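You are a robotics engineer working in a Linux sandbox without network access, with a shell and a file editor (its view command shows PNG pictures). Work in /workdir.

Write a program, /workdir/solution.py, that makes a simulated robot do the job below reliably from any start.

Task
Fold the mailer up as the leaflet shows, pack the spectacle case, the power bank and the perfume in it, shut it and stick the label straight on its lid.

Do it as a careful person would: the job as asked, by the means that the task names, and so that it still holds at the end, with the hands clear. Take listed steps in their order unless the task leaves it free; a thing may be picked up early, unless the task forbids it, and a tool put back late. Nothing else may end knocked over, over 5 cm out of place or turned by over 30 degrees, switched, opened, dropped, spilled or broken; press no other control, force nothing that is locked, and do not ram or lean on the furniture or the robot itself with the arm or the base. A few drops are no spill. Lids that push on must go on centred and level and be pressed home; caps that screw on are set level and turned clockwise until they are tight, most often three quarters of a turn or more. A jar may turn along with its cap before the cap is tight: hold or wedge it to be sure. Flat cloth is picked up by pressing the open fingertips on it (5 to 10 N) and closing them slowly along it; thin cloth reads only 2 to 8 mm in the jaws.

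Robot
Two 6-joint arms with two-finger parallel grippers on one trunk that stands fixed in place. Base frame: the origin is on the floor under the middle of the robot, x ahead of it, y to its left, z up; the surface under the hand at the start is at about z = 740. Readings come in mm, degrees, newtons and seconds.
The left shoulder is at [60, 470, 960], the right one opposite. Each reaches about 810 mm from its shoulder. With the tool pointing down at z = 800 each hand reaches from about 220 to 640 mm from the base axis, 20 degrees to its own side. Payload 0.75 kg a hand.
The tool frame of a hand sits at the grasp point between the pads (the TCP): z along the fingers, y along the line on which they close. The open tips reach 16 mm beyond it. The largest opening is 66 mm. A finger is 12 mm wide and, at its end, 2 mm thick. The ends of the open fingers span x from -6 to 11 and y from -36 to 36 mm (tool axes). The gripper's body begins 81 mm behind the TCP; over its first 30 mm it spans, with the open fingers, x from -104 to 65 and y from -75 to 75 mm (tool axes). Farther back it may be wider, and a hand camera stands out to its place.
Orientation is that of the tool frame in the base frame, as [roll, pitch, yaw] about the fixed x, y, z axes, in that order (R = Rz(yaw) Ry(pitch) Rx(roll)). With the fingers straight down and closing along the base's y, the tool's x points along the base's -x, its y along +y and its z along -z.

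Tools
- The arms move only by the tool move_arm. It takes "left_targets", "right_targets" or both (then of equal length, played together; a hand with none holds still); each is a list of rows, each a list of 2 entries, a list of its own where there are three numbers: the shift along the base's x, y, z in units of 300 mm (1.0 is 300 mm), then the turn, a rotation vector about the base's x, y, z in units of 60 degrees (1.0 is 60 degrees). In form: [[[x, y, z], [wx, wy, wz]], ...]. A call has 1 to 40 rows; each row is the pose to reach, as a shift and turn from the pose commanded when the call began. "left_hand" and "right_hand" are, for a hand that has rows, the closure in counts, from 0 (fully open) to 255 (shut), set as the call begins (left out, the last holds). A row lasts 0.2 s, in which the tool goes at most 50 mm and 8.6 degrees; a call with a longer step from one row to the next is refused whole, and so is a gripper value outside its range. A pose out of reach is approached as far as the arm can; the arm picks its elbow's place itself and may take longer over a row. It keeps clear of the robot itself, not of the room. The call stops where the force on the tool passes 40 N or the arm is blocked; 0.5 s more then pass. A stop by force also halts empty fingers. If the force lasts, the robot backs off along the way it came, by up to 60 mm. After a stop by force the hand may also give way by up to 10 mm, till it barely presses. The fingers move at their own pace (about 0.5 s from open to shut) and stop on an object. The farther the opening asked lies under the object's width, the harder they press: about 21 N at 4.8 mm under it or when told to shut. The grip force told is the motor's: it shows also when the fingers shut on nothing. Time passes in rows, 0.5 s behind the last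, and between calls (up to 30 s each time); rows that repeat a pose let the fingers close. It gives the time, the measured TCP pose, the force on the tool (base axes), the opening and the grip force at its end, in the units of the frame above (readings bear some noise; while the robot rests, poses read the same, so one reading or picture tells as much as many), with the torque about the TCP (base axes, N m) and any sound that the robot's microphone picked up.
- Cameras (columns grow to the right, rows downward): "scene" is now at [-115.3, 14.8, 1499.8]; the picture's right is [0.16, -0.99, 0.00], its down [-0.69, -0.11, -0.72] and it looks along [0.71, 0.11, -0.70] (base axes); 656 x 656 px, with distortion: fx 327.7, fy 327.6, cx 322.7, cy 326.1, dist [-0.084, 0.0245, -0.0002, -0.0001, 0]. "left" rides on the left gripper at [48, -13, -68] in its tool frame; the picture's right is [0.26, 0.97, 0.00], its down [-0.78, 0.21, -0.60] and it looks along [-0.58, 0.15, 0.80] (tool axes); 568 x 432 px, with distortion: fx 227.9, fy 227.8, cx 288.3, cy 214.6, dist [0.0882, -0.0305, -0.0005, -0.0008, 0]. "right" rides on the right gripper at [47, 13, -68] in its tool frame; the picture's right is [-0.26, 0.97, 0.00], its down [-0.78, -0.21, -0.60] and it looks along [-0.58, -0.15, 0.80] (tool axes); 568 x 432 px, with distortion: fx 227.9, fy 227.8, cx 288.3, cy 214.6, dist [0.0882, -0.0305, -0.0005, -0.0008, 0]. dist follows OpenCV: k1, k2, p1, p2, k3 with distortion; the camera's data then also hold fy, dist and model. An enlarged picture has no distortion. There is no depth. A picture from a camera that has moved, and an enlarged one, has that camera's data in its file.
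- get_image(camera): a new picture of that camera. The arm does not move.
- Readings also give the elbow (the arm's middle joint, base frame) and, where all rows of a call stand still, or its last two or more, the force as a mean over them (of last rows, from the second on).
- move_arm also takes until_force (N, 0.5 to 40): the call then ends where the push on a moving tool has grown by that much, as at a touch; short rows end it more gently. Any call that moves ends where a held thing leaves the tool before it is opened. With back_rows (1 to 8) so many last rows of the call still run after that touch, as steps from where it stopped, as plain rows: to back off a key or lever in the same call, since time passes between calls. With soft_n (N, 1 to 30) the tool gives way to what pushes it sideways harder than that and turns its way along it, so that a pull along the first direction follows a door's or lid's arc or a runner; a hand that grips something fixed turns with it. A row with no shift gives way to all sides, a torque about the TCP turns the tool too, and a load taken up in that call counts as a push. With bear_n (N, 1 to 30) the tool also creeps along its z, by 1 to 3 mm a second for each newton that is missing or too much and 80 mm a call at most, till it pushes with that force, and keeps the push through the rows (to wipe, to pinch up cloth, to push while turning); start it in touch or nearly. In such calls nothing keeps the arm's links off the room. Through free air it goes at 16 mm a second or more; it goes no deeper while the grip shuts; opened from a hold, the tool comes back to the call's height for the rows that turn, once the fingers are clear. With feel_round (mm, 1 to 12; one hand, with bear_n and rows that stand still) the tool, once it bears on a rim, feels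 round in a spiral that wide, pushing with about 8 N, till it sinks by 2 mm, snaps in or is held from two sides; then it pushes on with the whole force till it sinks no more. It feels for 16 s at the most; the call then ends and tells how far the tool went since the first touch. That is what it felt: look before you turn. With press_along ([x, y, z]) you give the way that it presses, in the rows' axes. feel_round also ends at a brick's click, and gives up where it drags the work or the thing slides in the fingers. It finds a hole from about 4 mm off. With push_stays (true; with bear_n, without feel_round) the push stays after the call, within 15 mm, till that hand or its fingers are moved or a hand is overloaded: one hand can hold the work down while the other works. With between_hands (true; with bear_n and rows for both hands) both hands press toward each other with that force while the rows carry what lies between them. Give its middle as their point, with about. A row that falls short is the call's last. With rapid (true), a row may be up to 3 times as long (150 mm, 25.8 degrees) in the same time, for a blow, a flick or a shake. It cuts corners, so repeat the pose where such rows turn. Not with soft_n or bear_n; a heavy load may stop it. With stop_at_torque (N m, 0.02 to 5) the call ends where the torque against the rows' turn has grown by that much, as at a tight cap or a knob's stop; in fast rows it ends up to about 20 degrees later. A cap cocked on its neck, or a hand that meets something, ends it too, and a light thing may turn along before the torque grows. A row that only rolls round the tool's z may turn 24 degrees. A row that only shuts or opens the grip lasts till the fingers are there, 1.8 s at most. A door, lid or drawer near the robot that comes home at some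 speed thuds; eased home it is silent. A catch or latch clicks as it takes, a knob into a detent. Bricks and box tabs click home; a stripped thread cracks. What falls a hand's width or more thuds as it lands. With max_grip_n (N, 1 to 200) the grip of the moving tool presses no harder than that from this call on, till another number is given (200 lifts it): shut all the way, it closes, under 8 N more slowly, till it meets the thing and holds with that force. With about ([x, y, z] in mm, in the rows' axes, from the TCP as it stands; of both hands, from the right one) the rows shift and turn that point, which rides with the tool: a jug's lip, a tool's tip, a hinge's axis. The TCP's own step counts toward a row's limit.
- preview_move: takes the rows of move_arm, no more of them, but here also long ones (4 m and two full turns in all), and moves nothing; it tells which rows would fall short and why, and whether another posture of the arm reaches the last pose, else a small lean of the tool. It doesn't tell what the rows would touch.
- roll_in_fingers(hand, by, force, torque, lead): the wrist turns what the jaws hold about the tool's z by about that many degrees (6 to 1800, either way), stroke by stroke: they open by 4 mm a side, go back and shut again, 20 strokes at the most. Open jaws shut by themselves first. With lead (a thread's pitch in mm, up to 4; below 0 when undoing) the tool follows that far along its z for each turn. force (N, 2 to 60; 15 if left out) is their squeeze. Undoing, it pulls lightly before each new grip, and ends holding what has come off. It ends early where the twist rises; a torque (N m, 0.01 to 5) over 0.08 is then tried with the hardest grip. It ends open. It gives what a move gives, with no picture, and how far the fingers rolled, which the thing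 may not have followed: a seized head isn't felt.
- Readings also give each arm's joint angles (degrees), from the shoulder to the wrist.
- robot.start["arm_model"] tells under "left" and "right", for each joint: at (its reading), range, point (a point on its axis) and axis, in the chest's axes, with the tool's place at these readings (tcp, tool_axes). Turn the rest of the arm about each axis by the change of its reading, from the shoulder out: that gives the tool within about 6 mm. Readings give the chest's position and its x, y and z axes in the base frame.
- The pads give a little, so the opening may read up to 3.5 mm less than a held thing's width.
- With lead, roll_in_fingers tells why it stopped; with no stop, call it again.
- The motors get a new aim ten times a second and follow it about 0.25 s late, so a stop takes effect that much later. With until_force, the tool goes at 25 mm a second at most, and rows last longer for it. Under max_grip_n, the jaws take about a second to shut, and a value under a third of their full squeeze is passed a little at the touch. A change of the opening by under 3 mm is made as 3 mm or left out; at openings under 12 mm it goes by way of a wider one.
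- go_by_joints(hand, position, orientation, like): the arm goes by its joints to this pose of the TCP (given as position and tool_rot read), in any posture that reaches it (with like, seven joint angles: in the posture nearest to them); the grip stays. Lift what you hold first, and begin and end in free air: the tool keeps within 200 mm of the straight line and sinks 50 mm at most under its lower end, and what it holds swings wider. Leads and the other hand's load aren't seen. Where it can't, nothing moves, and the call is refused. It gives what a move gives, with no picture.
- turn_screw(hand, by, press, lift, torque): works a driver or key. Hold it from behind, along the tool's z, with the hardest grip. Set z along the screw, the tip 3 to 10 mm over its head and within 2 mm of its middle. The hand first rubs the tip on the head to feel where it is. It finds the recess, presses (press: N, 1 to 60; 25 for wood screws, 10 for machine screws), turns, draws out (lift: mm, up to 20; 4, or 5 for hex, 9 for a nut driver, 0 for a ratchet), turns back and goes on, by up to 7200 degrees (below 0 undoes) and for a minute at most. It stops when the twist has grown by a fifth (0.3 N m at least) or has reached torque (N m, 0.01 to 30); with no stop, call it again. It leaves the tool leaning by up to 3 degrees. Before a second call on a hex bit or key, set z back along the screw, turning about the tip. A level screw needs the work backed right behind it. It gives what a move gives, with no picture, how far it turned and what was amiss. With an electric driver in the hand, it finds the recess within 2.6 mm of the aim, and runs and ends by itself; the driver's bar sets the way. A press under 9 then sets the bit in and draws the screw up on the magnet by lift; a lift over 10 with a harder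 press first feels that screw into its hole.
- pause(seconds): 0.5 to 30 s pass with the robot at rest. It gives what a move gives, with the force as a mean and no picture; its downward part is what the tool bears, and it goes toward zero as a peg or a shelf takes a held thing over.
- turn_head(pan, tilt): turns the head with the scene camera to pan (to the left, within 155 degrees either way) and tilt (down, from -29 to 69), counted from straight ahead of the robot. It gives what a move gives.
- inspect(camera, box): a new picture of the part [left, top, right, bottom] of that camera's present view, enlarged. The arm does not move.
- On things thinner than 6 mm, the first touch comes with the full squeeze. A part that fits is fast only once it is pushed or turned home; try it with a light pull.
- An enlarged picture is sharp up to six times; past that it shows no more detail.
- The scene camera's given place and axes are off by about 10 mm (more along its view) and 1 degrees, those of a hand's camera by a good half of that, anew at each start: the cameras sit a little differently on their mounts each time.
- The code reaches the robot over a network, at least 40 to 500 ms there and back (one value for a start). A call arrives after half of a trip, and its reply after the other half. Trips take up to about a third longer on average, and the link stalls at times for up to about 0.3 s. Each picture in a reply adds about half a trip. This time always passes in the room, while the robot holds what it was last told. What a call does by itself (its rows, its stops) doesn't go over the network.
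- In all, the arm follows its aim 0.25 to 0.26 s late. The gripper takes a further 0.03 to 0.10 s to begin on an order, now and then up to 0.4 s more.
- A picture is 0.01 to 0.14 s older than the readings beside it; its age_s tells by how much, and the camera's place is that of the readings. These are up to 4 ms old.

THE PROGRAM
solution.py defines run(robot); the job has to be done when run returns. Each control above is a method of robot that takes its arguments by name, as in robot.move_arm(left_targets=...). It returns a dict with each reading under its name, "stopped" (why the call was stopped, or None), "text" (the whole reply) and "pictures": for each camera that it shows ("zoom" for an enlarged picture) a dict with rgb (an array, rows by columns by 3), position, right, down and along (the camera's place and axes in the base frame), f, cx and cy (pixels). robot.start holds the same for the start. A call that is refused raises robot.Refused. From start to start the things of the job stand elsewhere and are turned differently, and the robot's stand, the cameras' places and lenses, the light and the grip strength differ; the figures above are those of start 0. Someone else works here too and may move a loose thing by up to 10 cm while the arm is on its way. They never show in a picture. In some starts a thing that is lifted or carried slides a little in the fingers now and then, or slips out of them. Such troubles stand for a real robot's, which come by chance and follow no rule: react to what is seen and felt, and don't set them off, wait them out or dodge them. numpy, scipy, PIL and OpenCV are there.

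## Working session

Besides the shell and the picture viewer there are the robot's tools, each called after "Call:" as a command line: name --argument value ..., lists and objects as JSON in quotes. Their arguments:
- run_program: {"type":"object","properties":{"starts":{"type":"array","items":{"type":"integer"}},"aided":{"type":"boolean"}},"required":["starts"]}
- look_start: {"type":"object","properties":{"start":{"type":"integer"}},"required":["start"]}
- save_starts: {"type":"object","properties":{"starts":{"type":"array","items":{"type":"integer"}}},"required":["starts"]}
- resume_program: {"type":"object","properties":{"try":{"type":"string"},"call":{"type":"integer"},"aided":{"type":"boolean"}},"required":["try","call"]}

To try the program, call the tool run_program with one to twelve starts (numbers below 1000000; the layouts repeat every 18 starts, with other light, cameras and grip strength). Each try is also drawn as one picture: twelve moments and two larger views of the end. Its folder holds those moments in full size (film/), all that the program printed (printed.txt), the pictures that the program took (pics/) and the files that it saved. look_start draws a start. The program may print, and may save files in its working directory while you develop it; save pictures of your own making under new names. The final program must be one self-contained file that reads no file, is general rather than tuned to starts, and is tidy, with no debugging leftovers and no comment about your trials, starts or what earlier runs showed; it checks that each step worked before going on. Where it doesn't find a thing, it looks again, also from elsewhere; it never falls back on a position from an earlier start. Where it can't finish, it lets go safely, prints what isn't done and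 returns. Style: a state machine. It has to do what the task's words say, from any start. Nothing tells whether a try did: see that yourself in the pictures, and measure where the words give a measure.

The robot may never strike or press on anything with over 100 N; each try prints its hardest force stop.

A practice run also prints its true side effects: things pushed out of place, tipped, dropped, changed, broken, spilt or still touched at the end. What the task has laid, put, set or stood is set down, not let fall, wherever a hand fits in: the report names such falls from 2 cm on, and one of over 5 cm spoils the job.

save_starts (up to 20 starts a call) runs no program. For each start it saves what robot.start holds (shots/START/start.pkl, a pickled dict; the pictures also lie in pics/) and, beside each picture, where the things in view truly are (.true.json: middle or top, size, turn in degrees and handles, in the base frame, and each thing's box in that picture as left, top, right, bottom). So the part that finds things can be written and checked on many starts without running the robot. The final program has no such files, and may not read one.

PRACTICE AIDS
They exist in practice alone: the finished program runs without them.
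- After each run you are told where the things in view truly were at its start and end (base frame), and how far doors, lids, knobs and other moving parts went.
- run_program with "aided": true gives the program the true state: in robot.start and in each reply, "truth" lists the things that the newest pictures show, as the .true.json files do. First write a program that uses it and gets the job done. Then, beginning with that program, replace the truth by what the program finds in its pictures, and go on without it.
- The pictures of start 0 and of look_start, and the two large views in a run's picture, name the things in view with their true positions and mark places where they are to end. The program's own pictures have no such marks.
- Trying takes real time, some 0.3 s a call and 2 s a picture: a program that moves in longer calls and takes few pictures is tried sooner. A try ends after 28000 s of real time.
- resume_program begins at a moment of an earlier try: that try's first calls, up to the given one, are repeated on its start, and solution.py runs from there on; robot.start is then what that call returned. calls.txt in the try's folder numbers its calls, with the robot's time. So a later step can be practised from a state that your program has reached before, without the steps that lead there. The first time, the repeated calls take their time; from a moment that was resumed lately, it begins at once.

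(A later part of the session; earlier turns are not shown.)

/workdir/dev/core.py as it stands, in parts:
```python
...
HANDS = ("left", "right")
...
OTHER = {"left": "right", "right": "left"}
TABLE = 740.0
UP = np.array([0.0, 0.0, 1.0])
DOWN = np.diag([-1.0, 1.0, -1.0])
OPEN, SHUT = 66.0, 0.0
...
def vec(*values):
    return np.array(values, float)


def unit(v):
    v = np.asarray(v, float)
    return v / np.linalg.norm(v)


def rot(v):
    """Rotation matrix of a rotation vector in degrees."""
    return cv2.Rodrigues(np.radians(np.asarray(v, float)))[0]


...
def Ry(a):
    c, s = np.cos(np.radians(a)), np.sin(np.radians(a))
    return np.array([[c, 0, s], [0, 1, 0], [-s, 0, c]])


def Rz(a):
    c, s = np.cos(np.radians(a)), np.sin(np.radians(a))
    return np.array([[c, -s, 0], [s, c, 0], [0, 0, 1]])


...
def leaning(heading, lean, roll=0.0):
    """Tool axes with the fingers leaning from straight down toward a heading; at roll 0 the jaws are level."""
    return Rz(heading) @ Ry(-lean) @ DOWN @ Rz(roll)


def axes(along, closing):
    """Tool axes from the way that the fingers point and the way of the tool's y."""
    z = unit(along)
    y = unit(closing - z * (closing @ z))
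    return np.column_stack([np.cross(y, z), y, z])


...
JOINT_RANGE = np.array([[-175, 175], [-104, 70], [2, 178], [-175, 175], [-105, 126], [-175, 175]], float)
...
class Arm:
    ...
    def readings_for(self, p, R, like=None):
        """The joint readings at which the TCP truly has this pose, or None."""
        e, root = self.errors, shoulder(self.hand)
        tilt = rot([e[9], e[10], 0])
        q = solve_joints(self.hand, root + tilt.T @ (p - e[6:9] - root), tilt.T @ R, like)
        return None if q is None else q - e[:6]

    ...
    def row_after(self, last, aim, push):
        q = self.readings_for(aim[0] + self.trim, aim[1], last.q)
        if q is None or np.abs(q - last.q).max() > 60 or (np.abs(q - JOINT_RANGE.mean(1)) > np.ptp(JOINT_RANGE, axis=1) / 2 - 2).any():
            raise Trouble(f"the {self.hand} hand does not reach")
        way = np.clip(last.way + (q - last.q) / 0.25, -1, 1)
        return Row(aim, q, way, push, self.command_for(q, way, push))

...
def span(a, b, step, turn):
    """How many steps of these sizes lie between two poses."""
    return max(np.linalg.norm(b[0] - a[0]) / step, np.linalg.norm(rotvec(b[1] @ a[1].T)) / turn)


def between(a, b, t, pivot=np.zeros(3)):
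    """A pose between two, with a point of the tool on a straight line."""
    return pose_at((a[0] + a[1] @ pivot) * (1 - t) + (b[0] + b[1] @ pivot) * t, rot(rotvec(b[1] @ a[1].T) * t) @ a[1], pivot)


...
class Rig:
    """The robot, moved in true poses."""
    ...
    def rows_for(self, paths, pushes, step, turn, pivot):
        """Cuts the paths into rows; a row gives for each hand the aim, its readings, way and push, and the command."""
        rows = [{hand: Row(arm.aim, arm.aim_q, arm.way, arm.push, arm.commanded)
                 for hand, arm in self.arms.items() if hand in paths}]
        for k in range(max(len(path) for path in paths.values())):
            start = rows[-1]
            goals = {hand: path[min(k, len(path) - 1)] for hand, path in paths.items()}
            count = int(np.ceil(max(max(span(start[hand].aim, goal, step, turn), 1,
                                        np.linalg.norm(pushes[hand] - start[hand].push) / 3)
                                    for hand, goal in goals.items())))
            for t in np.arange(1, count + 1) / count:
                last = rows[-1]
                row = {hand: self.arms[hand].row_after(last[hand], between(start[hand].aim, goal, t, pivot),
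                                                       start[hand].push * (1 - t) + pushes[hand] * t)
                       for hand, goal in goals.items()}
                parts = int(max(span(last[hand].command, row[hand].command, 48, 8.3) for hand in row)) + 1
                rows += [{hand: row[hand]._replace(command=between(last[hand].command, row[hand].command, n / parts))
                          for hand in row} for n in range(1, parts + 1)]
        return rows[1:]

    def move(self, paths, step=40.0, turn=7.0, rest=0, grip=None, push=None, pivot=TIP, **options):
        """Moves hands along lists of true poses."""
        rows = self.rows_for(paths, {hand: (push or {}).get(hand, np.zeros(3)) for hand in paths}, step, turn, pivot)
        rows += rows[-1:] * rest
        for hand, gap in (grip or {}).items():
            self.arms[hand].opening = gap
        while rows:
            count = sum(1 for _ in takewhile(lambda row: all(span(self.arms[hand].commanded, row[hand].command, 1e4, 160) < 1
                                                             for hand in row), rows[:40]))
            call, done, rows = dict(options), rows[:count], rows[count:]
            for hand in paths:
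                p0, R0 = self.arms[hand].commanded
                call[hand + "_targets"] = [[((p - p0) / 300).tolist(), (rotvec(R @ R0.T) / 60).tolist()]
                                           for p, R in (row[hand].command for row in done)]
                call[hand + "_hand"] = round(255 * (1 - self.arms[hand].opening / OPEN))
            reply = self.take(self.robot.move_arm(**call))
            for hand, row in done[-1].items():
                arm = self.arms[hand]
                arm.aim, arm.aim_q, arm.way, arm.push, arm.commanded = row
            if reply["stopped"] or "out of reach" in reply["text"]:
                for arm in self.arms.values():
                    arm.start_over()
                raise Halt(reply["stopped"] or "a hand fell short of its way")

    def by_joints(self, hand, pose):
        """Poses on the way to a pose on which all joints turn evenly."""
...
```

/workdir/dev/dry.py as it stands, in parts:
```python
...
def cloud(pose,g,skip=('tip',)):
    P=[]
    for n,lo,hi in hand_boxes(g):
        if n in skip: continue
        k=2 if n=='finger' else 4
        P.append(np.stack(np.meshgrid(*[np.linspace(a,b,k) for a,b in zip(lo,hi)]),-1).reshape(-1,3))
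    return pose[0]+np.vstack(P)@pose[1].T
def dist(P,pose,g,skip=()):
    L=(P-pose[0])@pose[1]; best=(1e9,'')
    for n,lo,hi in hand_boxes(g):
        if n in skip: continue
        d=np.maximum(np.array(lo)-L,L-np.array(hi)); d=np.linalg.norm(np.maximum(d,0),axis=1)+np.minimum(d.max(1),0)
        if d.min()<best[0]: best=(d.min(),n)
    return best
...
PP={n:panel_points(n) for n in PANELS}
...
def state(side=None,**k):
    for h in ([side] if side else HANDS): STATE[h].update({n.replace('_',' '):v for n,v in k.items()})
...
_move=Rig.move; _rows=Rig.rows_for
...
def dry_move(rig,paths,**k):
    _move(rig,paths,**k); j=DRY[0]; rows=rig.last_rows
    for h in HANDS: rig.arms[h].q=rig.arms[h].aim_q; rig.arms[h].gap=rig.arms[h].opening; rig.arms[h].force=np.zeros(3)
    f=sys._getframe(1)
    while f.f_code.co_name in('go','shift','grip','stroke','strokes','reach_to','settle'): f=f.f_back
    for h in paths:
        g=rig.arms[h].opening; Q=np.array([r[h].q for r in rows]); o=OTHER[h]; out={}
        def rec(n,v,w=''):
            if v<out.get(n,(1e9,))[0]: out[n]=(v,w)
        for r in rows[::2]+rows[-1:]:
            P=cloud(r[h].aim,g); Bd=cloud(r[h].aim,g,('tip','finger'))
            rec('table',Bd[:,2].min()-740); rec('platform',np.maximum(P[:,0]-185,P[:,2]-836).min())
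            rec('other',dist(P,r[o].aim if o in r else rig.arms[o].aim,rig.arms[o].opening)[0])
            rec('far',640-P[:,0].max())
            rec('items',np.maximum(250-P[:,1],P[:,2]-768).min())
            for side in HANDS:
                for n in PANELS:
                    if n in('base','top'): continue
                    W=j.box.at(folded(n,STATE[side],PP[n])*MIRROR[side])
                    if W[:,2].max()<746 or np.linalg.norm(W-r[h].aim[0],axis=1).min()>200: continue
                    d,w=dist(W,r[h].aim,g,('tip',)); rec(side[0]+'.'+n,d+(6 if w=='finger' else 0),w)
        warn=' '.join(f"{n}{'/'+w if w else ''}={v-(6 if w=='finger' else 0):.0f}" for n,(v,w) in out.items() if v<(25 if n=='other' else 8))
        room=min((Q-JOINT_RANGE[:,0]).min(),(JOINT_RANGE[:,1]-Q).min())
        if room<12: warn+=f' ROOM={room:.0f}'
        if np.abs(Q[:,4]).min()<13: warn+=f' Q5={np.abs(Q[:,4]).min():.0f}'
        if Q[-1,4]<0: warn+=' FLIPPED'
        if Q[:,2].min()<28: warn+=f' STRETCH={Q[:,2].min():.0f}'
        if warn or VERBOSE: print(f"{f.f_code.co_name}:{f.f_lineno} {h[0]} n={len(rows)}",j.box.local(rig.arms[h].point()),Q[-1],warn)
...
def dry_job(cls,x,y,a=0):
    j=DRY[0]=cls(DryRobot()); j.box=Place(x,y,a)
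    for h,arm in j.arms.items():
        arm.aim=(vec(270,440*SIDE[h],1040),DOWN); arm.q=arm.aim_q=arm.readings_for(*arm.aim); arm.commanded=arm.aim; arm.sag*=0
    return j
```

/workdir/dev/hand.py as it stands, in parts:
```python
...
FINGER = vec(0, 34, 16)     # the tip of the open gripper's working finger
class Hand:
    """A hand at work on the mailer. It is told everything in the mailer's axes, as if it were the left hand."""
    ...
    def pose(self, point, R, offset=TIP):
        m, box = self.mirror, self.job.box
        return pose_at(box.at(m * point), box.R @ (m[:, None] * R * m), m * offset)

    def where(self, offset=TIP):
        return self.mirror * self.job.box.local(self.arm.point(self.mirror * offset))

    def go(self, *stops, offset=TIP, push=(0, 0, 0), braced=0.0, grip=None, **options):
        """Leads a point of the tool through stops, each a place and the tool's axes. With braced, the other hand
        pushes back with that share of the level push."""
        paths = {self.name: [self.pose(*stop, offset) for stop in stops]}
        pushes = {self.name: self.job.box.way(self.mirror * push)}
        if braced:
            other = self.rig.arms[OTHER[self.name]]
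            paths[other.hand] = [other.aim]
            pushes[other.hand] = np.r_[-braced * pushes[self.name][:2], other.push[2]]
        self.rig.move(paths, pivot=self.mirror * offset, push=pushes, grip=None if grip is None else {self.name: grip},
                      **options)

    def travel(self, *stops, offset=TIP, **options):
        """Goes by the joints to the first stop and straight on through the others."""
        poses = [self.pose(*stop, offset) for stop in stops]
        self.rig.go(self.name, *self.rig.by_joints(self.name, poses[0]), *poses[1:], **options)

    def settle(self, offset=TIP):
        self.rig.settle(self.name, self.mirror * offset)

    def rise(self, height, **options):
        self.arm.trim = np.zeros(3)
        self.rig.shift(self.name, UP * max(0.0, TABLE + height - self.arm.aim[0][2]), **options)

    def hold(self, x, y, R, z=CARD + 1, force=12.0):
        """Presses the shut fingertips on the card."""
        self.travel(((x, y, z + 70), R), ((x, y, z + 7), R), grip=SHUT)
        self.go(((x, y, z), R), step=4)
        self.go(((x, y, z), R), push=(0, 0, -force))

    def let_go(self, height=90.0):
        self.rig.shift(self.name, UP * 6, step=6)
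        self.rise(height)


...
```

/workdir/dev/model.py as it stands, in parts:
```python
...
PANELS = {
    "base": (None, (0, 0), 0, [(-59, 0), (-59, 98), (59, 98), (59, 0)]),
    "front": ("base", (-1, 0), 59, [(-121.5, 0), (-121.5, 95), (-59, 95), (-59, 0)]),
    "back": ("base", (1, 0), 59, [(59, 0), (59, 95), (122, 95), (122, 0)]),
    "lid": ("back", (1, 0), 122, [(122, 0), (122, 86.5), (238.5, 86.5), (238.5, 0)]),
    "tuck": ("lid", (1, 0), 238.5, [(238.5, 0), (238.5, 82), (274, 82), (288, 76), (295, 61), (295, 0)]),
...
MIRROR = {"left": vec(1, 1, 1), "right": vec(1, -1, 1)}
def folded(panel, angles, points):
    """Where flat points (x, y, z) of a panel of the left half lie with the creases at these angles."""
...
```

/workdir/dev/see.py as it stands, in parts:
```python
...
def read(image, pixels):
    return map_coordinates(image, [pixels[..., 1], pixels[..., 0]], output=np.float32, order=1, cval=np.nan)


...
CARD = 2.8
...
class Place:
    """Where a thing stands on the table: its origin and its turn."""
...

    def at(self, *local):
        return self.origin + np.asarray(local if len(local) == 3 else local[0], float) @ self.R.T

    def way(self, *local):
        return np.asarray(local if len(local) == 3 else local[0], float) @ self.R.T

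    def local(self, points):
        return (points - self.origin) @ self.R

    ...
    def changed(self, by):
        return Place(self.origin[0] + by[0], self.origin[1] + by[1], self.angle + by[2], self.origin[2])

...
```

View /workdir/pics/v.png

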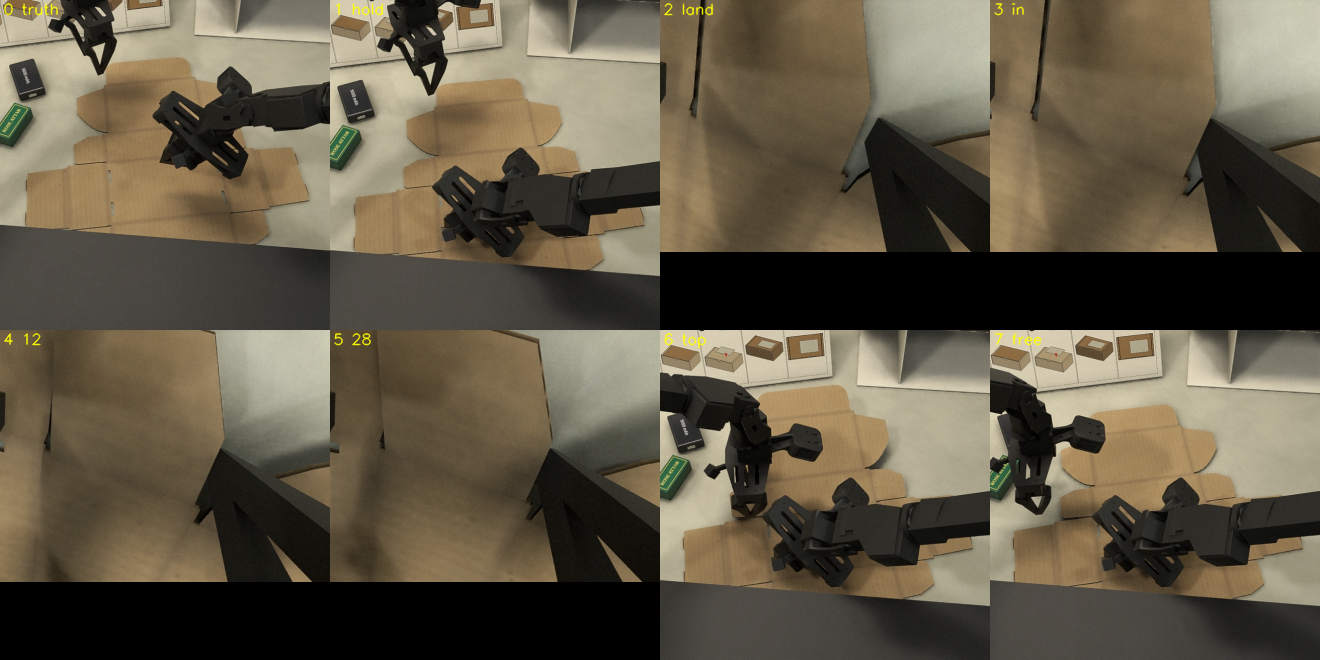

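```bash
cd /workdir/dev; python3 - <<'E'
s=open('core.py').read()
old=s[s.index("            count = int(np.ceil(max(max(span(start[hand].aim"):s.index("                parts = int(max(span(last[hand].command")]
new='''            push = {hand: pushes[hand][min(k, len(pushes[hand]) - 1)] for hand in paths}
            count = int(np.ceil(max(max(span(start[hand].aim, goal, step, turn), 1,
                                        np.linalg.norm(push[hand] - start[hand].push) / 3)
                                    for hand, goal in goals.items())))
            for t in np.arange(1, count + 1) / count:
                last = rows[-1]
                row = {hand: self.arms[hand].row_after(last[hand], between(start[hand].aim, goal, t, pivot),
                                                       start[hand].push * (1 - t) + push[hand] * t)
                       for hand, goal in goals.items()}
'''
s=s.replace(old,new)
s=s.replace('''        """Moves hands along lists of true poses."""
        rows = self.rows_for(paths, {hand: (push or {}).get(hand, np.zeros(3)) for hand in paths}, step, turn, pivot)
''','''        """Moves hands along lists of true poses; push gives the force that a hand is to exert, or one for each pose."""
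        pushes = {hand: np.atleast_2d((push or {}).get(hand, np.zeros(3))) for hand in paths}
        rows = self.rows_for(paths, pushes, step, turn, pivot)
''')
open('core.py','w').write(s)
s=open('see.py').read()
s=s.replace('''    def at(self, *local):
        return self.origin + np.asarray(local if len(local) == 3 else local[0], float) @ self.R.T

    def way(self, *local):
        return np.asarray(local if len(local) == 3 else local[0], float) @ self.R.T
''','''    def at(self, *local):
        return self.origin + self.way(*local)

    def way(self, *local):
        return np.asarray(local if len(local) == 3 else local[0], float) @ self.R.T
''')
open('see.py','w').write(s)
s=open('hand.py').read()
s=s.replace('''        pushes = {self.name: self.job.box.way(self.mirror * push)}
        if braced:
            other = self.rig.arms[OTHER[self.name]]
            paths[other.hand] = [other.aim]
            pushes[other.hand] = np.r_[-braced * pushes[self.name][:2], other.push[2]]
''','''        pushes = {self.name: self.job.box.way(self.mirror * np.atleast_2d(push))}
        if braced:
            other = self.rig.arms[OTHER[self.name]]
            paths[other.hand] = [other.aim]
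            pushes[other.hand] = pushes[self.name] * vec(-braced, -braced, 0) + UP * other.push[2]
''')
s=s.replace('''    def hold(self, x, y, R, z=CARD + 1, force=12.0):
        """Presses the shut fingertips on the card."""
        self.travel(((x, y, z + 70), R), ((x, y, z + 7), R), grip=SHUT)
''','''    def hold(self, x, y, R, z=CARD + 1, force=12.0, grip=SHUT):
        """Presses the fingertips on the card."""
        self.travel(((x, y, z + 80), R), ((x, y, z + 7), R), grip=grip)
''')
open('hand.py','w').write(s)
E
cat > fold.py <<'E'


# ---------------------------------------------------------------- folding

class Crease:
    """A crease in the base, by its distance from the middle, the way outward and the moment (N mm) that it takes."""

    def __init__(self, distance, out, moment):
        self.distance, self.out, self.moment = distance, vec(*out, 0), moment
        self.axis = np.cross(self.out, UP)

    def turn(self, angle):
        return rot(self.axis * angle)

    def point(self, angle, radius, aside, behind=0.0):
        """A point of the folded panel, or this far behind its middle plane."""
        return self.out * self.distance + UP * CARD / 2 + vec(*aside, 0) + self.turn(angle) @ (self.out * radius - UP * behind)

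    def force(self, angle, radius, inward=0.0):
        """The force that folds the panel on, together with one toward the crease."""
        return self.turn(angle) @ (UP * self.moment / radius - self.out * inward)

    def fork(self, lean, finger=FINGER):
        """Tool axes for an open gripper whose working finger is the outer one; its tip leans toward the crease."""
        return self.turn(-lean) @ axes(-UP, self.out * np.sign(finger[1]))


BACK, FRONT, FLANK = Crease(59, (1, 0), 230), Crease(59, (-1, 0), 200), Crease(98, (0, 1), 135)


class Folder(Setup):
    """Folds the blank up."""

    def __init__(self, robot):
        super().__init__(robot)
        self.left, self.right = self.hands = [Hand(self, name) for name in HANDS]

    def drag(self, goal):
        """Slides the mailer to a place with a hand on each side flap."""
        rig, start = self.rig, self.box
        R, spot = leaning(-60, 12), vec(-10, 150, CARD + 2)

        def both(point, force=0.0, **options):
            rig.move({hand.name: [hand.pose(point, R)] for hand in self.hands},
                     push=dict.fromkeys(HANDS, -force * UP), **options)

        rig.move({hand.name: rig.by_joints(hand.name, hand.pose(spot + vec(0, 30, 90), R)) for hand in self.hands},
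                 grip=dict.fromkeys(HANDS, SHUT))
        both(spot + UP * 6)
        both(spot, 6, step=4)
        by = vec(*(goal.origin - start.origin)[:2], goal.angle - start.angle)
        paths = {name: [] for name in HANDS}
        for share in np.linspace(0.25, 1, 4):
            self.box = start.changed(by * share)
            for hand in self.hands:
                paths[hand.name].append(hand.pose(spot, R))
        rig.move(paths, step=10, push={name: -7 * UP + 4 * unit(paths[name][-1][0] - self.arms[name].aim[0])
                                       for name in HANDS})
        both(spot, 4)
        both(spot + UP * 6, step=6)
        both(spot + vec(0, 50, 100))

    def pry(self, hand, crease, radius, aside, pinch, angle, finger=FINGER):
        """Lifts a flat panel by pressing a fingertip against its edge, and pushes it on to an angle."""
        def stop(t, out=1.5, sink=0.0, lean=None):
            return (crease.point(t, radius + out, aside) + UP * (level - CARD / 2 - sink),
                    crease.fork(15 - 0.5 * t if lean is None else lean, finger))

        level = 1.5
        hand.travel(stop(0, 5, -80), stop(0, 5, -8), offset=finger, grip=OPEN)
        hand.settle(finger)
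        hand.go(stop(0, 5), offset=finger, push=-2 * UP, step=3)
        level = hand.where(finger)[2]
        hand.go(stop(0), offset=finger, push=-pinch * crease.out - 3 * UP, step=3, braced=0.7)
        rising = np.linspace(0, 36, 7)
        hand.go(*[stop(t) for t in rising], offset=finger, step=5, braced=0.7,
                push=[crease.force(t, radius, pinch * min(1, 1.35 - t / 45)) * [1, 1, min(1, 0.3 + t / 8)] for t in rising])
        height = stop(36)[0][2]
        onward = np.linspace(36, angle, 4)[1:]
        level_way = [stop(t, sink=stop(t)[0][2] - height) for t in onward]
        hand.go(*level_way, offset=finger, step=6, braced=0.7,
                push=[-crease.out * crease.moment / radius / np.sin(np.radians(t)) for t in onward])
        self.mark('pried', hand, finger)
        hand.go(*level_way[-2::-1], stop(36, 8), stop(36, 20, -20), offset=finger, step=12, braced=0.7)

    def sweep(self, hand, crease, radius, aside, start, angle, tool, finger=FINGER):
        """Folds a raised panel on to an angle with a fingertip behind it, and lets it spring back."""
        def stop(t, out=0.0, up=0.0):
            return crease.point(t, radius + out, aside, 3) + UP * up, tool(t)

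        hand.travel(stop(start, 30, 90), stop(start, 30), offset=finger, grip=OPEN)
        hand.go(stop(start), offset=finger, step=15)
        angles = np.linspace(start, angle, int((angle - start) / 10) + 2)[1:]
        hand.go(*map(stop, angles), offset=finger, step=radius / 7, push=[crease.force(t, radius) for t in angles], rest=1)
        self.mark('swept', hand, finger)
        rest = set_after(angle) - 12
        hand.go(*map(stop, np.linspace(angle, rest, 8)[1:]), stop(rest, 30), stop(rest, 30, 50), offset=finger, step=radius / 4)

    def wing_fork(self, t):
        return Rz(10) @ Ry(np.interp(t, (15, 70), (20, 0))) @ leaning(-90, 18)

    def start_back_wall(self):
        self.right.hold(-30, -85, leaning(-60, 35, -90), force=17)
        self.pry(self.left, BACK, 60.3, (0, 109), 13, 58)
        self.left.rise(150)
        self.mark('pried back', self.left, bw=22)
        self.sweep(self.left, BACK, 150, (0, 110), 12, 97, self.wing_fork)
        self.right.let_go()
        self.mark('back', self.left, bw=48)

    def start_front_wall(self):
        self.right.hold(30, -10, leaning(-90, 35, -90), force=20)
        self.pry(self.left, FRONT, 62.5, (0, 35), 12, 62)
        self.left.rise(150)
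        self.right.let_go()
        self.mark('front', self.left, fw=25)

    def finish_walls(self):
        self.right.hold(0, 158, leaning(-90, 35), force=18, grip=OPEN)
        self.sweep(self.left, BACK, 150, (0, 110), 38, 169, self.wing_fork)
        self.mark('back', self.left, bw=90)
        self.left.go(((60, 200, 230), DOWN))
        self.sweep(self.left, FRONT, 48, (0, -55), 15, 170, lambda t: FRONT.fork(np.interp(t, (20, 90, 150), (20, 15, 30))))
        self.mark('front', self.left, fw=90)


def set_after(angle):
    """The angle to which a crease springs back after it was folded this far."""
    return float(np.interp(angle, (8, 20, 56, 104, 166), (0, 6, 24, 54, 90)))
E
cat > d1.py <<'E'
import sys
exec(''.join(open(f).read() for f in ('core.py','see.py','model.py','hand.py','job0.py','fold.py','dry.py')))
def mark(s,tag,h,off=None,**k): print('--',tag); state(**{dict(bw='back',fw='front')[n]:v for n,v in k.items()})
Folder.mark=mark
VERBOSE=True
j=dry_job(Folder,330,40,-10)
j.drag(Place(310,10,15)); j.start_back_wall(); j.drag(Place(390,10,0)); j.start_front_wall(); j.finish_walls()
E
sed -i "s/f.f_code.co_name in('go','shift','grip','stroke','strokes','reach_to','settle')/f.f_code.co_name in('go','shift','grip','both','travel','rise','settle')/" dry.py
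python3 d1.py
```

```text
drag:779 l n=15 [-10. 180.  95.] [ 37.  12. 119.  10.  40. -40.] 
drag:779 r n=15 [ -10. -180.   95.] [ 56.  14. 116.  -2.  38.   8.] 
drag:781 l n=3 [-10. 150.  11.] [ 41.  26. 118.  13.  26. -40.] 
drag:781 r n=3 [ -10. -150.   11.] [ 58.  29. 112.  -4.  28.  11.] 
drag:782 l n=2 [-10. 150.   5.] [ 41.  27. 118.  14.  25. -40.] 
drag:782 r n=2 [ -10. -150.    5.] [ 58.  30. 111.  -4.  27.  11.] 
drag:789 l n=12 [-10. 150.   5.] [ 59.  24. 125.  -9.  20.  22.] platform=-14
drag:789 r n=12 [ -10. -150.    5.] [ 47.  31. 110.  11.  29. -37.] 
drag:791 l n=2 [-10. 150.   5.] [ 59.  24. 125.  -9.  20.  22.] platform=-14
drag:791 r n=2 [ -10. -150.    5.] [ 47.  31. 110.  11.  29. -37.] 
drag:792 l n=2 [-10. 150.  11.] [ 59.  23. 125.  -8.  21.  22.] platform=-11
drag:792 r n=2 [ -10. -150.   11.] [ 47.  30. 110.  11.  30. -37.] 
drag:793 l n=3 [-10. 200. 105.] [ 57.   1. 132.  -4.  36.  15.] platform=7
drag:793 r n=3 [ -10. -200.  105.] [ 41.  14. 113.  10.  43. -41.] 
hold:650 r n=22 [-30.  85.  11.] [69. 44. 90. 17. 12. 68.] platform=-9 Q5=12
hold:651 r n=2 [-30.  85.   4.] [69. 45. 90. 19. 11. 67.] platform=-9 Q5=11
hold:652 r n=6 [-30.  85.   4.] [69. 45. 90. 19. 11. 67.] platform=-9 Q5=11
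pry:802 l n=11 [ 91. 109.  18.] [ 41.  41.  86.  14.  62. -42.] 
pry:804 l n=3 [ 91. 109.  10.] [ 41.  42.  86.  14.  61. -42.] 
pry:806 l n=5 [ 88. 109.  10.] [ 41.  42.  86.  14.  61. -42.] 
pry:806 r n=5 [-30.  85.   4.] [69. 45. 90. 19. 11. 67.] platform=-9 Q5=11
pry:808 l n=14 [ 75. 109.  36.] [ 50.  32.  97.  -4.  49. -23.] other=-6
pry:808 r n=14 [-30.  85.   4.] [69. 45. 90. 19. 11. 67.] platform=-9 other=-1 Q5=11
pry:813 l n=6 [ 59. 109.  30.] [ 57.  31. 103. -20.  43.  -4.] other=-17
pry:813 r n=6 [-30.  85.   4.] [69. 45. 90. 19. 11. 67.] platform=-9 other=-17 Q5=11
-- pried
pry:816 l n=8 [ 90. 109.  67.] [ 48.  30.  95.  -3.  54. -25.] other=-17
pry:816 r n=8 [-30.  85.   4.] [69. 45. 90. 19. 11. 67.] platform=-9 other=-16 Q5=11
start_back_wall:837 l n=2 [ 90. 109. 134.] [ 48.  23.  91.  -3.  65. -25.] 
-- pried back
sweep:823 l n=9 [204. 104.  48.] [ 25.  43.  78.  31.  60. -53.] 
sweep:824 l n=2 [175. 104.  41.] [ 28.  40.  86.  33.  56. -53.] 
sweep:826 l n=19 [ 10. 104. 151.] [ 55.   8. 112.   4.  42. -12.] other=22
-- swept
sweep:829 l n=10 [171. 104. 166.] [ 31.  25.  85.  22.  63. -41.] 
let_go:655 r n=6 [-30.  85.  10.] [69. 44. 90. 17. 12. 68.] platform=-9 Q5=11
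let_go:656 r n=2 [-30.  85.  77.] [69. 36. 90. 10. 20. 75.] platform=-5
-- back
drag:779 l n=20 [-10. 180.  95.] [ 58.   5. 128.  -5.  35.  16.] 
drag:779 r n=20 [ -10. -180.   95.] [ 43.  17. 111.   9.  42. -38.] 
drag:781 l n=3 [-10. 150.  11.] [ 59.  23. 125.  -8.  21.  22.] platform=-8
drag:781 r n=3 [ -10. -150.   11.] [ 47.  30. 110.  11.  30. -37.] 
drag:782 l n=2 [-10. 150.   5.] [ 59.  24. 125.  -9.  20.  22.] platform=-14
drag:782 r n=2 [ -10. -150.    5.] [ 47.  31. 110.  11.  29. -37.] 
drag:789 l n=12 [-10. 150.   5.] [ 42.  32. 108.   7.  29. -24.] platform=-6
drag:789 r n=12 [ -10. -150.    5.] [ 44.  33. 104.   6.  31. -21.] 
drag:791 l n=2 [-10. 150.   5.] [ 42.  32. 108.   7.  29. -24.] 
drag:791 r n=2 [ -10. -150.    5.] [ 44.  33. 104.   6.  31. -21.] 
drag:792 l n=2 [-10. 150.  11.] [ 42.  31. 108.   7.  30. -24.] 
drag:792 r n=2 [ -10. -150.   11.] [ 44.  33. 104.   6.  32. -21.] 
drag:793 l n=3 [-10. 200. 105.] [ 37.  14. 113.   7.  42. -28.] 
drag:793 r n=3 [ -10. -200.  105.] [ 39.  16. 110.   6.  43. -25.] 
hold:650 r n=14 [30. 10. 11.] [45. 51. 75. 43. 36. 14.] r.lid/block=-1
hold:651 r n=2 [30. 10.  4.] [45. 52. 75. 44. 35. 13.] r.lid/block=-3
hold:652 r n=7 [30. 10.  4.] [45. 52. 75. 44. 35. 13.] r.lid/block=-3
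pry:802 l n=36 [-94.  35.  18.] [ 67.  38.  92. -19.  46. 170.] platform=8 ROOM=5
pry:804 l n=3 [-94.  35.  10.] [ 67.  39.  92. -20.  45. 171.] platform=8 ROOM=4
pry:806 l n=5 [-90.  35.  10.] [ 67.  39.  92. -20.  45. 170.] other=24 ROOM=5
pry:806 r n=5 [30. 10.  4.] [45. 52. 75. 44. 35. 13.] other=24 r.lid/block=-3
pry:808 l n=14 [-77.  35.  37.] [ 58.  41.  79.   3.  61. 147.] other=-11 ROOM=5
pry:808 r n=14 [30. 10.  4.] [45. 52. 75. 44. 35. 13.] other=-11 r.lid/block=-3
pry:813 l n=6 [-56.  35.  30.] [ 52.  50.  65.  13.  75. 137.] other=-15
pry:813 r n=6 [30. 10.  4.] [45. 52. 75. 44. 35. 13.] other=-17 r.lid/block=-3
-- pried
pry:816 l n=8 [-92.  35.  68.] [ 60.  37.  81.   3.  64. 148.] other=-16
pry:816 r n=8 [30. 10.  4.] [45. 52. 75. 44. 35. 13.] other=-17 r.lid/block=-3
start_front_wall:846 l n=2 [-92.  35. 134.] [ 60.  32.  77.   3.  73. 149.] 
let_go:655 r n=7 [30. 10. 10.] [45. 51. 75. 44. 36. 14.] r.lid/block=-2
let_go:656 r n=2 [30. 10. 77.] [45. 44. 75. 37. 41. 21.] other=4
-- front
hold:650 r n=24 [   0. -158.   11.] [  31.   34.  112.   66.   32. -116.] other=5
hold:651 r n=2 [   0. -158.    4.] [  31.   35.  112.   68.   32. -118.] 
hold:652 r n=6 [   0. -158.    4.] [  31.   35.  112.   68.   32. -118.] Traceback (most recent call last):
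  File "/workdir/dev/d1.py", line 7, in <module>
    j.drag(Place(310,10,15)); j.start_back_wall(); j.drag(Place(390,10,0)); j.start_front_wall(); j.finish_walls()
                                                                                                  ~~~~~~~~~~~~~~^^
  File "<string>", line 852, in finish_walls
  File "<string>", line 823, in sweep
  File "<string>", line 639, in travel
  File "<string>", line 302, in by_joints
Trouble: the left hand does not reach
```

```bash
cd /workdir/dev; cat > opt.py <<'E'
# holder search: exec after dry.py
def record(j,f,hand,angles_of):
    """runs f dry, returns samples (pose,gap,state) of the hand"""
    S=[]; old=Rig.move
    def mv(rig,paths,**k):
        _move(rig,paths,**k)
        for h in HANDS: rig.arms[h].q=rig.arms[h].aim_q; rig.arms[h].gap=rig.arms[h].opening
        if hand in paths:
            for r in rig.last_rows[::2]+rig.last_rows[-1:]: S.append((r[hand].aim,rig.arms[hand].opening))
    Rig.move=mv
    try: f()
    finally: Rig.move=old
    return [(p,g,angles_of(p)) for p,g in S if p[0][2]<TABLE+260]
def card_cloud(j,states,skip=()):
    P=[]
    for stt in states:
        for side in HANDS:
            for n in PANELS:
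                if n in ('base','top') or (side,n) in skip: continue
                W=j.box.at(folded(n,stt[side],PP[n])*MIRROR[side]); P.append(W[W[:,2]>748])
    P=np.vstack(P); return P[np.unique(np.round(P/8).astype(int),axis=0,return_index=True)[1]]
def search(j,H,S,Xs,Ys,g=0,heads=range(-150,1,15),leans=(10,20,30,40),rolls=(0,45,90,135,180,-135,-90,-45),top=8,z=4,bonus=lambda *a:0,q5=12):
    hand=np.vstack([cloud(p,gg,()) for p,gg,_ in S]); hand=hand[np.unique(np.round(hand/10).astype(int),axis=0,return_index=True)[1]]
    seen={}; [seen.setdefault(str(s),s) for _,_,s in S]; card=card_cloud(j,list(seen.values())); out=[]
    for X in Xs:
     for Y in Ys:
      for hd in heads:
       for ln in leans:
        for ro in rolls:
            pose=H.pose((X,Y,z),leaning(hd,ln,ro)); q=H.arm.readings_for(*pose)
            if q is None or min((q-JOINT_RANGE[:,0]).min(),(JOINT_RANGE[:,1]-q).min())<12 or q[4]<q5 or q[2]<28: continue
            P=cloud(pose,g); c=dict(table=cloud(pose,g,('tip','finger'))[:,2].min()-740+5,plat=np.maximum(P[:,0]-185,P[:,2]-836).min()+5)
            if min(c.values())<0: continue
            c['hand']=dist(hand,pose,g)[0]-5
            if c['hand']<-5: continue
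            c['card']=dist(card,pose,g)[0]+3 if len(card) else 99
            out.append((min(min(c.values()),25)+bonus(X,Y,hd,ln,ro),X,Y,hd,ln,ro,{k:int(v) for k,v in c.items()},q.round()))
    out.sort(key=lambda o:-o[0])
    for o in out[:top]: print(round(o[0]),*o[1:])
E
cat > d2.py <<'E'
exec(''.join(open(f).read() for f in ('core.py','see.py','model.py','hand.py','job0.py','fold.py','dry.py','opt.py')))
Folder.mark=lambda *a,**k:None
def both(**k): return {h:dict(k) for h in HANDS}
for a,lift in ((15,'right'),(0,'left'),(-15,'left')):
    print('PRY BACK',a,lift)
    j=dry_job(Folder,310,10,a); W,H=Hand(j,lift),Hand(j,OTHER[lift])
    def ang(p):
        t=W.mirror*j.box.local(p[0]+p[1]@(FINGER*W.mirror)); return both(back=10*round(np.degrees(np.arccos(np.clip((t[0]-59)/62,0,1)))/10))
    S=record(j,lambda:j.pry(W,BACK,60.3,(0,109),13,55),lift,ang); S=[s for s in S if s[0][0][2]<830]
    search(j,H,S,(-50,-35,-20),(-70,-85,-100),top=4,bonus=lambda X,Y,*a:0.2*X-0.3*Y-20)
print('PRY FRONT')
for Yl,fing in ((35,FINGER),(35,FINGER*[1,-1,1]),(80,FINGER*[1,-1,1]),(80,FINGER)):
    print(Yl,fing)
    j=dry_job(Folder,390,10,0); W,H=j.left,j.right
    def ang(p):
        t=W.mirror*j.box.local(p[0]+p[1]@(fing*W.mirror)); return both(back=46,front=10*round(np.degrees(np.arccos(np.clip((-t[0]-59)/64,0,1)))/10))
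    S=record(j,lambda:j.pry(W,FRONT,62.5,(0,Yl),13,55,fing),'left',ang); S=[s for s in S if s[0][0][2]<830]
    search(j,H,S,(20,35,45),(-Yl+30,-Yl+15,-Yl),top=3,bonus=lambda X,Y,*a:-0.3*(Y+Yl))
E
time python3 d2.py
```

```text
PRY BACK 15 right
-3 -50 -100 -60 40 -45 {'table': 23, 'plat': 1, 'hand': -3, 'card': 96} [ 75.  49.  83. -59.  22. 125.]
-3 -20 -85 -60 40 45 {'table': 23, 'plat': 4, 'hand': -4, 'card': 69} [ 71.  47.  87. -63.  18.  38.]
-3 -20 -85 -60 40 -135 {'table': 23, 'plat': 4, 'hand': -4, 'card': 69} [  71.   47.   87.  -63.   18. -142.]
-11 -50 -70 -105 40 135 {'table': 23, 'plat': 8, 'hand': -1, 'card': 37} [ 61.  45.  92.  71.  19. 132.]
PRY BACK 0 left
-2 -35 -70 -90 40 135 {'table': 23, 'plat': 3, 'hand': 5, 'card': 40} [ 62.  46.  90.  68.  19. 136.]
-3 -20 -70 -90 40 135 {'table': 23, 'plat': 18, 'hand': 0, 'card': 27} [ 61.  47.  88.  65.  20. 138.]
-6 -35 -85 -90 40 135 {'table': 23, 'plat': 3, 'hand': -4, 'card': 40} [ 63.  48.  86.  62.  19. 143.]
-7 -35 -70 -90 40 180 {'table': 19, 'plat': 17, 'hand': 0, 'card': 39} [62. 46. 90. 68. 19. 91.]
PRY BACK -15 left
-3 -50 -100 -60 40 -45 {'table': 23, 'plat': 1, 'hand': -3, 'card': 96} [ 75.  52.  76. -52.  24. 119.]
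-3 -20 -85 -60 40 45 {'table': 23, 'plat': 4, 'hand': -4, 'card': 69} [ 72.  50.  81. -56.  21.  30.]
-3 -20 -85 -60 40 -135 {'table': 23, 'plat': 4, 'hand': -4, 'card': 69} [  72.   50.   81.  -56.   21. -150.]
-11 -50 -70 -105 40 135 {'table': 23, 'plat': 8, 'hand': -1, 'card': 37} [ 62.  47.  87.  63.  19. 141.]
PRY FRONT
35 [ 0. 34. 16.]
-20 45 -5 -90 40 -135 {'table': 23, 'plat': 175, 'hand': -4, 'card': -11} [43. 53. 76. 55. 35. 46.]
-22 20 -5 -105 40 -135 {'table': 23, 'plat': 173, 'hand': -3, 'card': -13} [42. 55. 71. 52. 46. 38.]
-29 35 -5 -105 40 -135 {'table': 23, 'plat': 188, 'hand': 2, 'card': -19} [41. 57. 67. 50. 49. 39.]
35 [  0. -34.  16.]
-12 20 -5 -90 40 -135 {'table': 23, 'plat': 150, 'hand': -2, 'card': 0} [45. 50. 82. 59. 32. 43.]
-13 35 -5 -90 40 -135 {'table': 23, 'plat': 165, 'hand': -1, 'card': -4} [43. 51. 78. 56. 34. 45.]
-20 45 -5 -90 40 -135 {'table': 23, 'plat': 175, 'hand': -4, 'card': -11} [43. 53. 76. 55. 35. 46.]
80 [  0. -34.  16.]
-12 20 -50 -90 40 -135 {'table': 23, 'plat': 150, 'hand': -2, 'card': 0} [48. 55. 70. 51. 34. 55.]
-16 35 -50 -90 40 -135 {'table': 23, 'plat': 165, 'hand': -1, 'card': -6} [47. 57. 66. 49. 36. 57.]
80 [ 0. 34. 16.]
real	0m20.234s
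user	0m20.406s
sys	0m0.032s
```

```bash
cd /workdir/dev; python3 - <<'E'
s=open('fold.py').read()
old=s[s.index("    def pry("):s.index("    def sweep(")]
new='''    def pry(self, hand, crease, radius, aside, pinch, angle, finger=FINGER):
        """Lifts a flat panel by pressing a fingertip against its edge, far enough for it to stay raised."""
        def stop(t, out=1.5, up=0.0):
            return crease.point(t, radius + out, aside) + UP * (level - CARD / 2 + up), crease.fork(17 - 0.3 * t, finger)

        level = 1.5
        hand.travel(stop(0, 5, 80), stop(0, 5, 8), offset=finger, grip=OPEN)
        hand.settle(finger)
        hand.go(stop(0, 5), offset=finger, push=-2 * UP, step=3)
        level = hand.where(finger)[2]
        hand.go(stop(0), offset=finger, push=-pinch * crease.out - 3 * UP, step=3, braced=0.7)
        rising = np.linspace(0, angle, 7)
        hand.go(*map(stop, rising), offset=finger, step=5, braced=0.7,
                push=[crease.force(t, radius, pinch * min(1, 1.35 - t / 45)) * [1, 1, min(1, 0.3 + t / 8)] for t in rising])
        self.mark('pried', hand, finger)
        hand.go(stop(angle, 4), stop(angle, 14, 20), offset=finger, step=12, braced=0.7)

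'''
s=s.replace(old,new); open('fold.py','w').write(s)
E
cat > d2.py <<'E'
exec(''.join(open(f).read() for f in ('core.py','see.py','model.py','hand.py','job0.py','fold.py','dry.py','opt.py')))
Folder.mark=lambda *a,**k:None
def both(**k): return {h:dict(k) for h in HANDS}
for a,lift in ((15,'right'),(0,'left')):
  for fing in (FINGER,FINGER*[1,-1,1]):
    print('PRY BACK',a,lift,fing)
    j=dry_job(Folder,310,10,a); W,H=Hand(j,lift),Hand(j,OTHER[lift])
    def ang(p):
        t=W.mirror*j.box.local(p[0]+p[1]@(fing*W.mirror)); return both(back=10*round(np.degrees(np.arccos(np.clip((t[0]-59)/62,0,1)))/10))
    S=record(j,lambda:j.pry(W,BACK,60.3,(0,109),13,40,fing),lift,ang); S=[s for s in S if s[0][0][2]<830]
    print(W.arm.aim_q)
    search(j,H,S,(-40,-30,-20),(-70,-85,-95),top=4,bonus=lambda X,Y,*a:0.2*X-0.3*Y-20)
print('PRY FRONT')
for Yl,fing in ((30,FINGER*[1,-1,1]),(-30,FINGER*[1,-1,1]),(-30,FINGER),(-70,FINGER)):
    print(Yl,fing)
    j=dry_job(Folder,390,10,0); W,H=j.left,j.right
    def ang(p):
        t=W.mirror*j.box.local(p[0]+p[1]@(fing*W.mirror)); return both(back=46,front=10*round(np.degrees(np.arccos(np.clip((-t[0]-59)/64,0,1)))/10))
    S=record(j,lambda:j.pry(W,FRONT,62.5,(0,Yl),13,40,fing),'left',ang); S=[s for s in S if s[0][0][2]<830]
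    print(W.arm.aim_q)
    search(j,H,S,(10,20,30,40),(-Yl+20,-Yl+10,-Yl),top=3,bonus=lambda X,Y,*a:-0.3*(Y+Yl))
E
time python3 d2.py
```

```text
PRY BACK 15 right [ 0. 34. 16.]Traceback (most recent call last):
  File "/workdir/dev/d2.py", line 10, in <module>
    S=record(j,lambda:j.pry(W,BACK,60.3,(0,109),13,40,fing),lift,ang); S=[s for s in S if s[0][0][2]<830]
  File "<string>", line 947, in record
  File "/workdir/dev/d2.py", line 10, in <lambda>
    S=record(j,lambda:j.pry(W,BACK,60.3,(0,109),13,40,fing),lift,ang); S=[s for s in S if s[0][0][2]<830]
                      ~~~~~^^^^^^^^^^^^^^^^^^^^^^^^^^^^^^^^
  File "<string>", line 803, in pry
  File "<string>", line 633, in go
  File "<string>", line 942, in mv
  File "<string>", line 275, in move
  File "<string>", line 900, in dry_rows
  File "<string>", line 264, in rows_for
  File "<string>", line 185, in row_after
Trouble: the right hand does not reach

real	0m0.343s
user	0m0.487s
sys	0m0.040s
```

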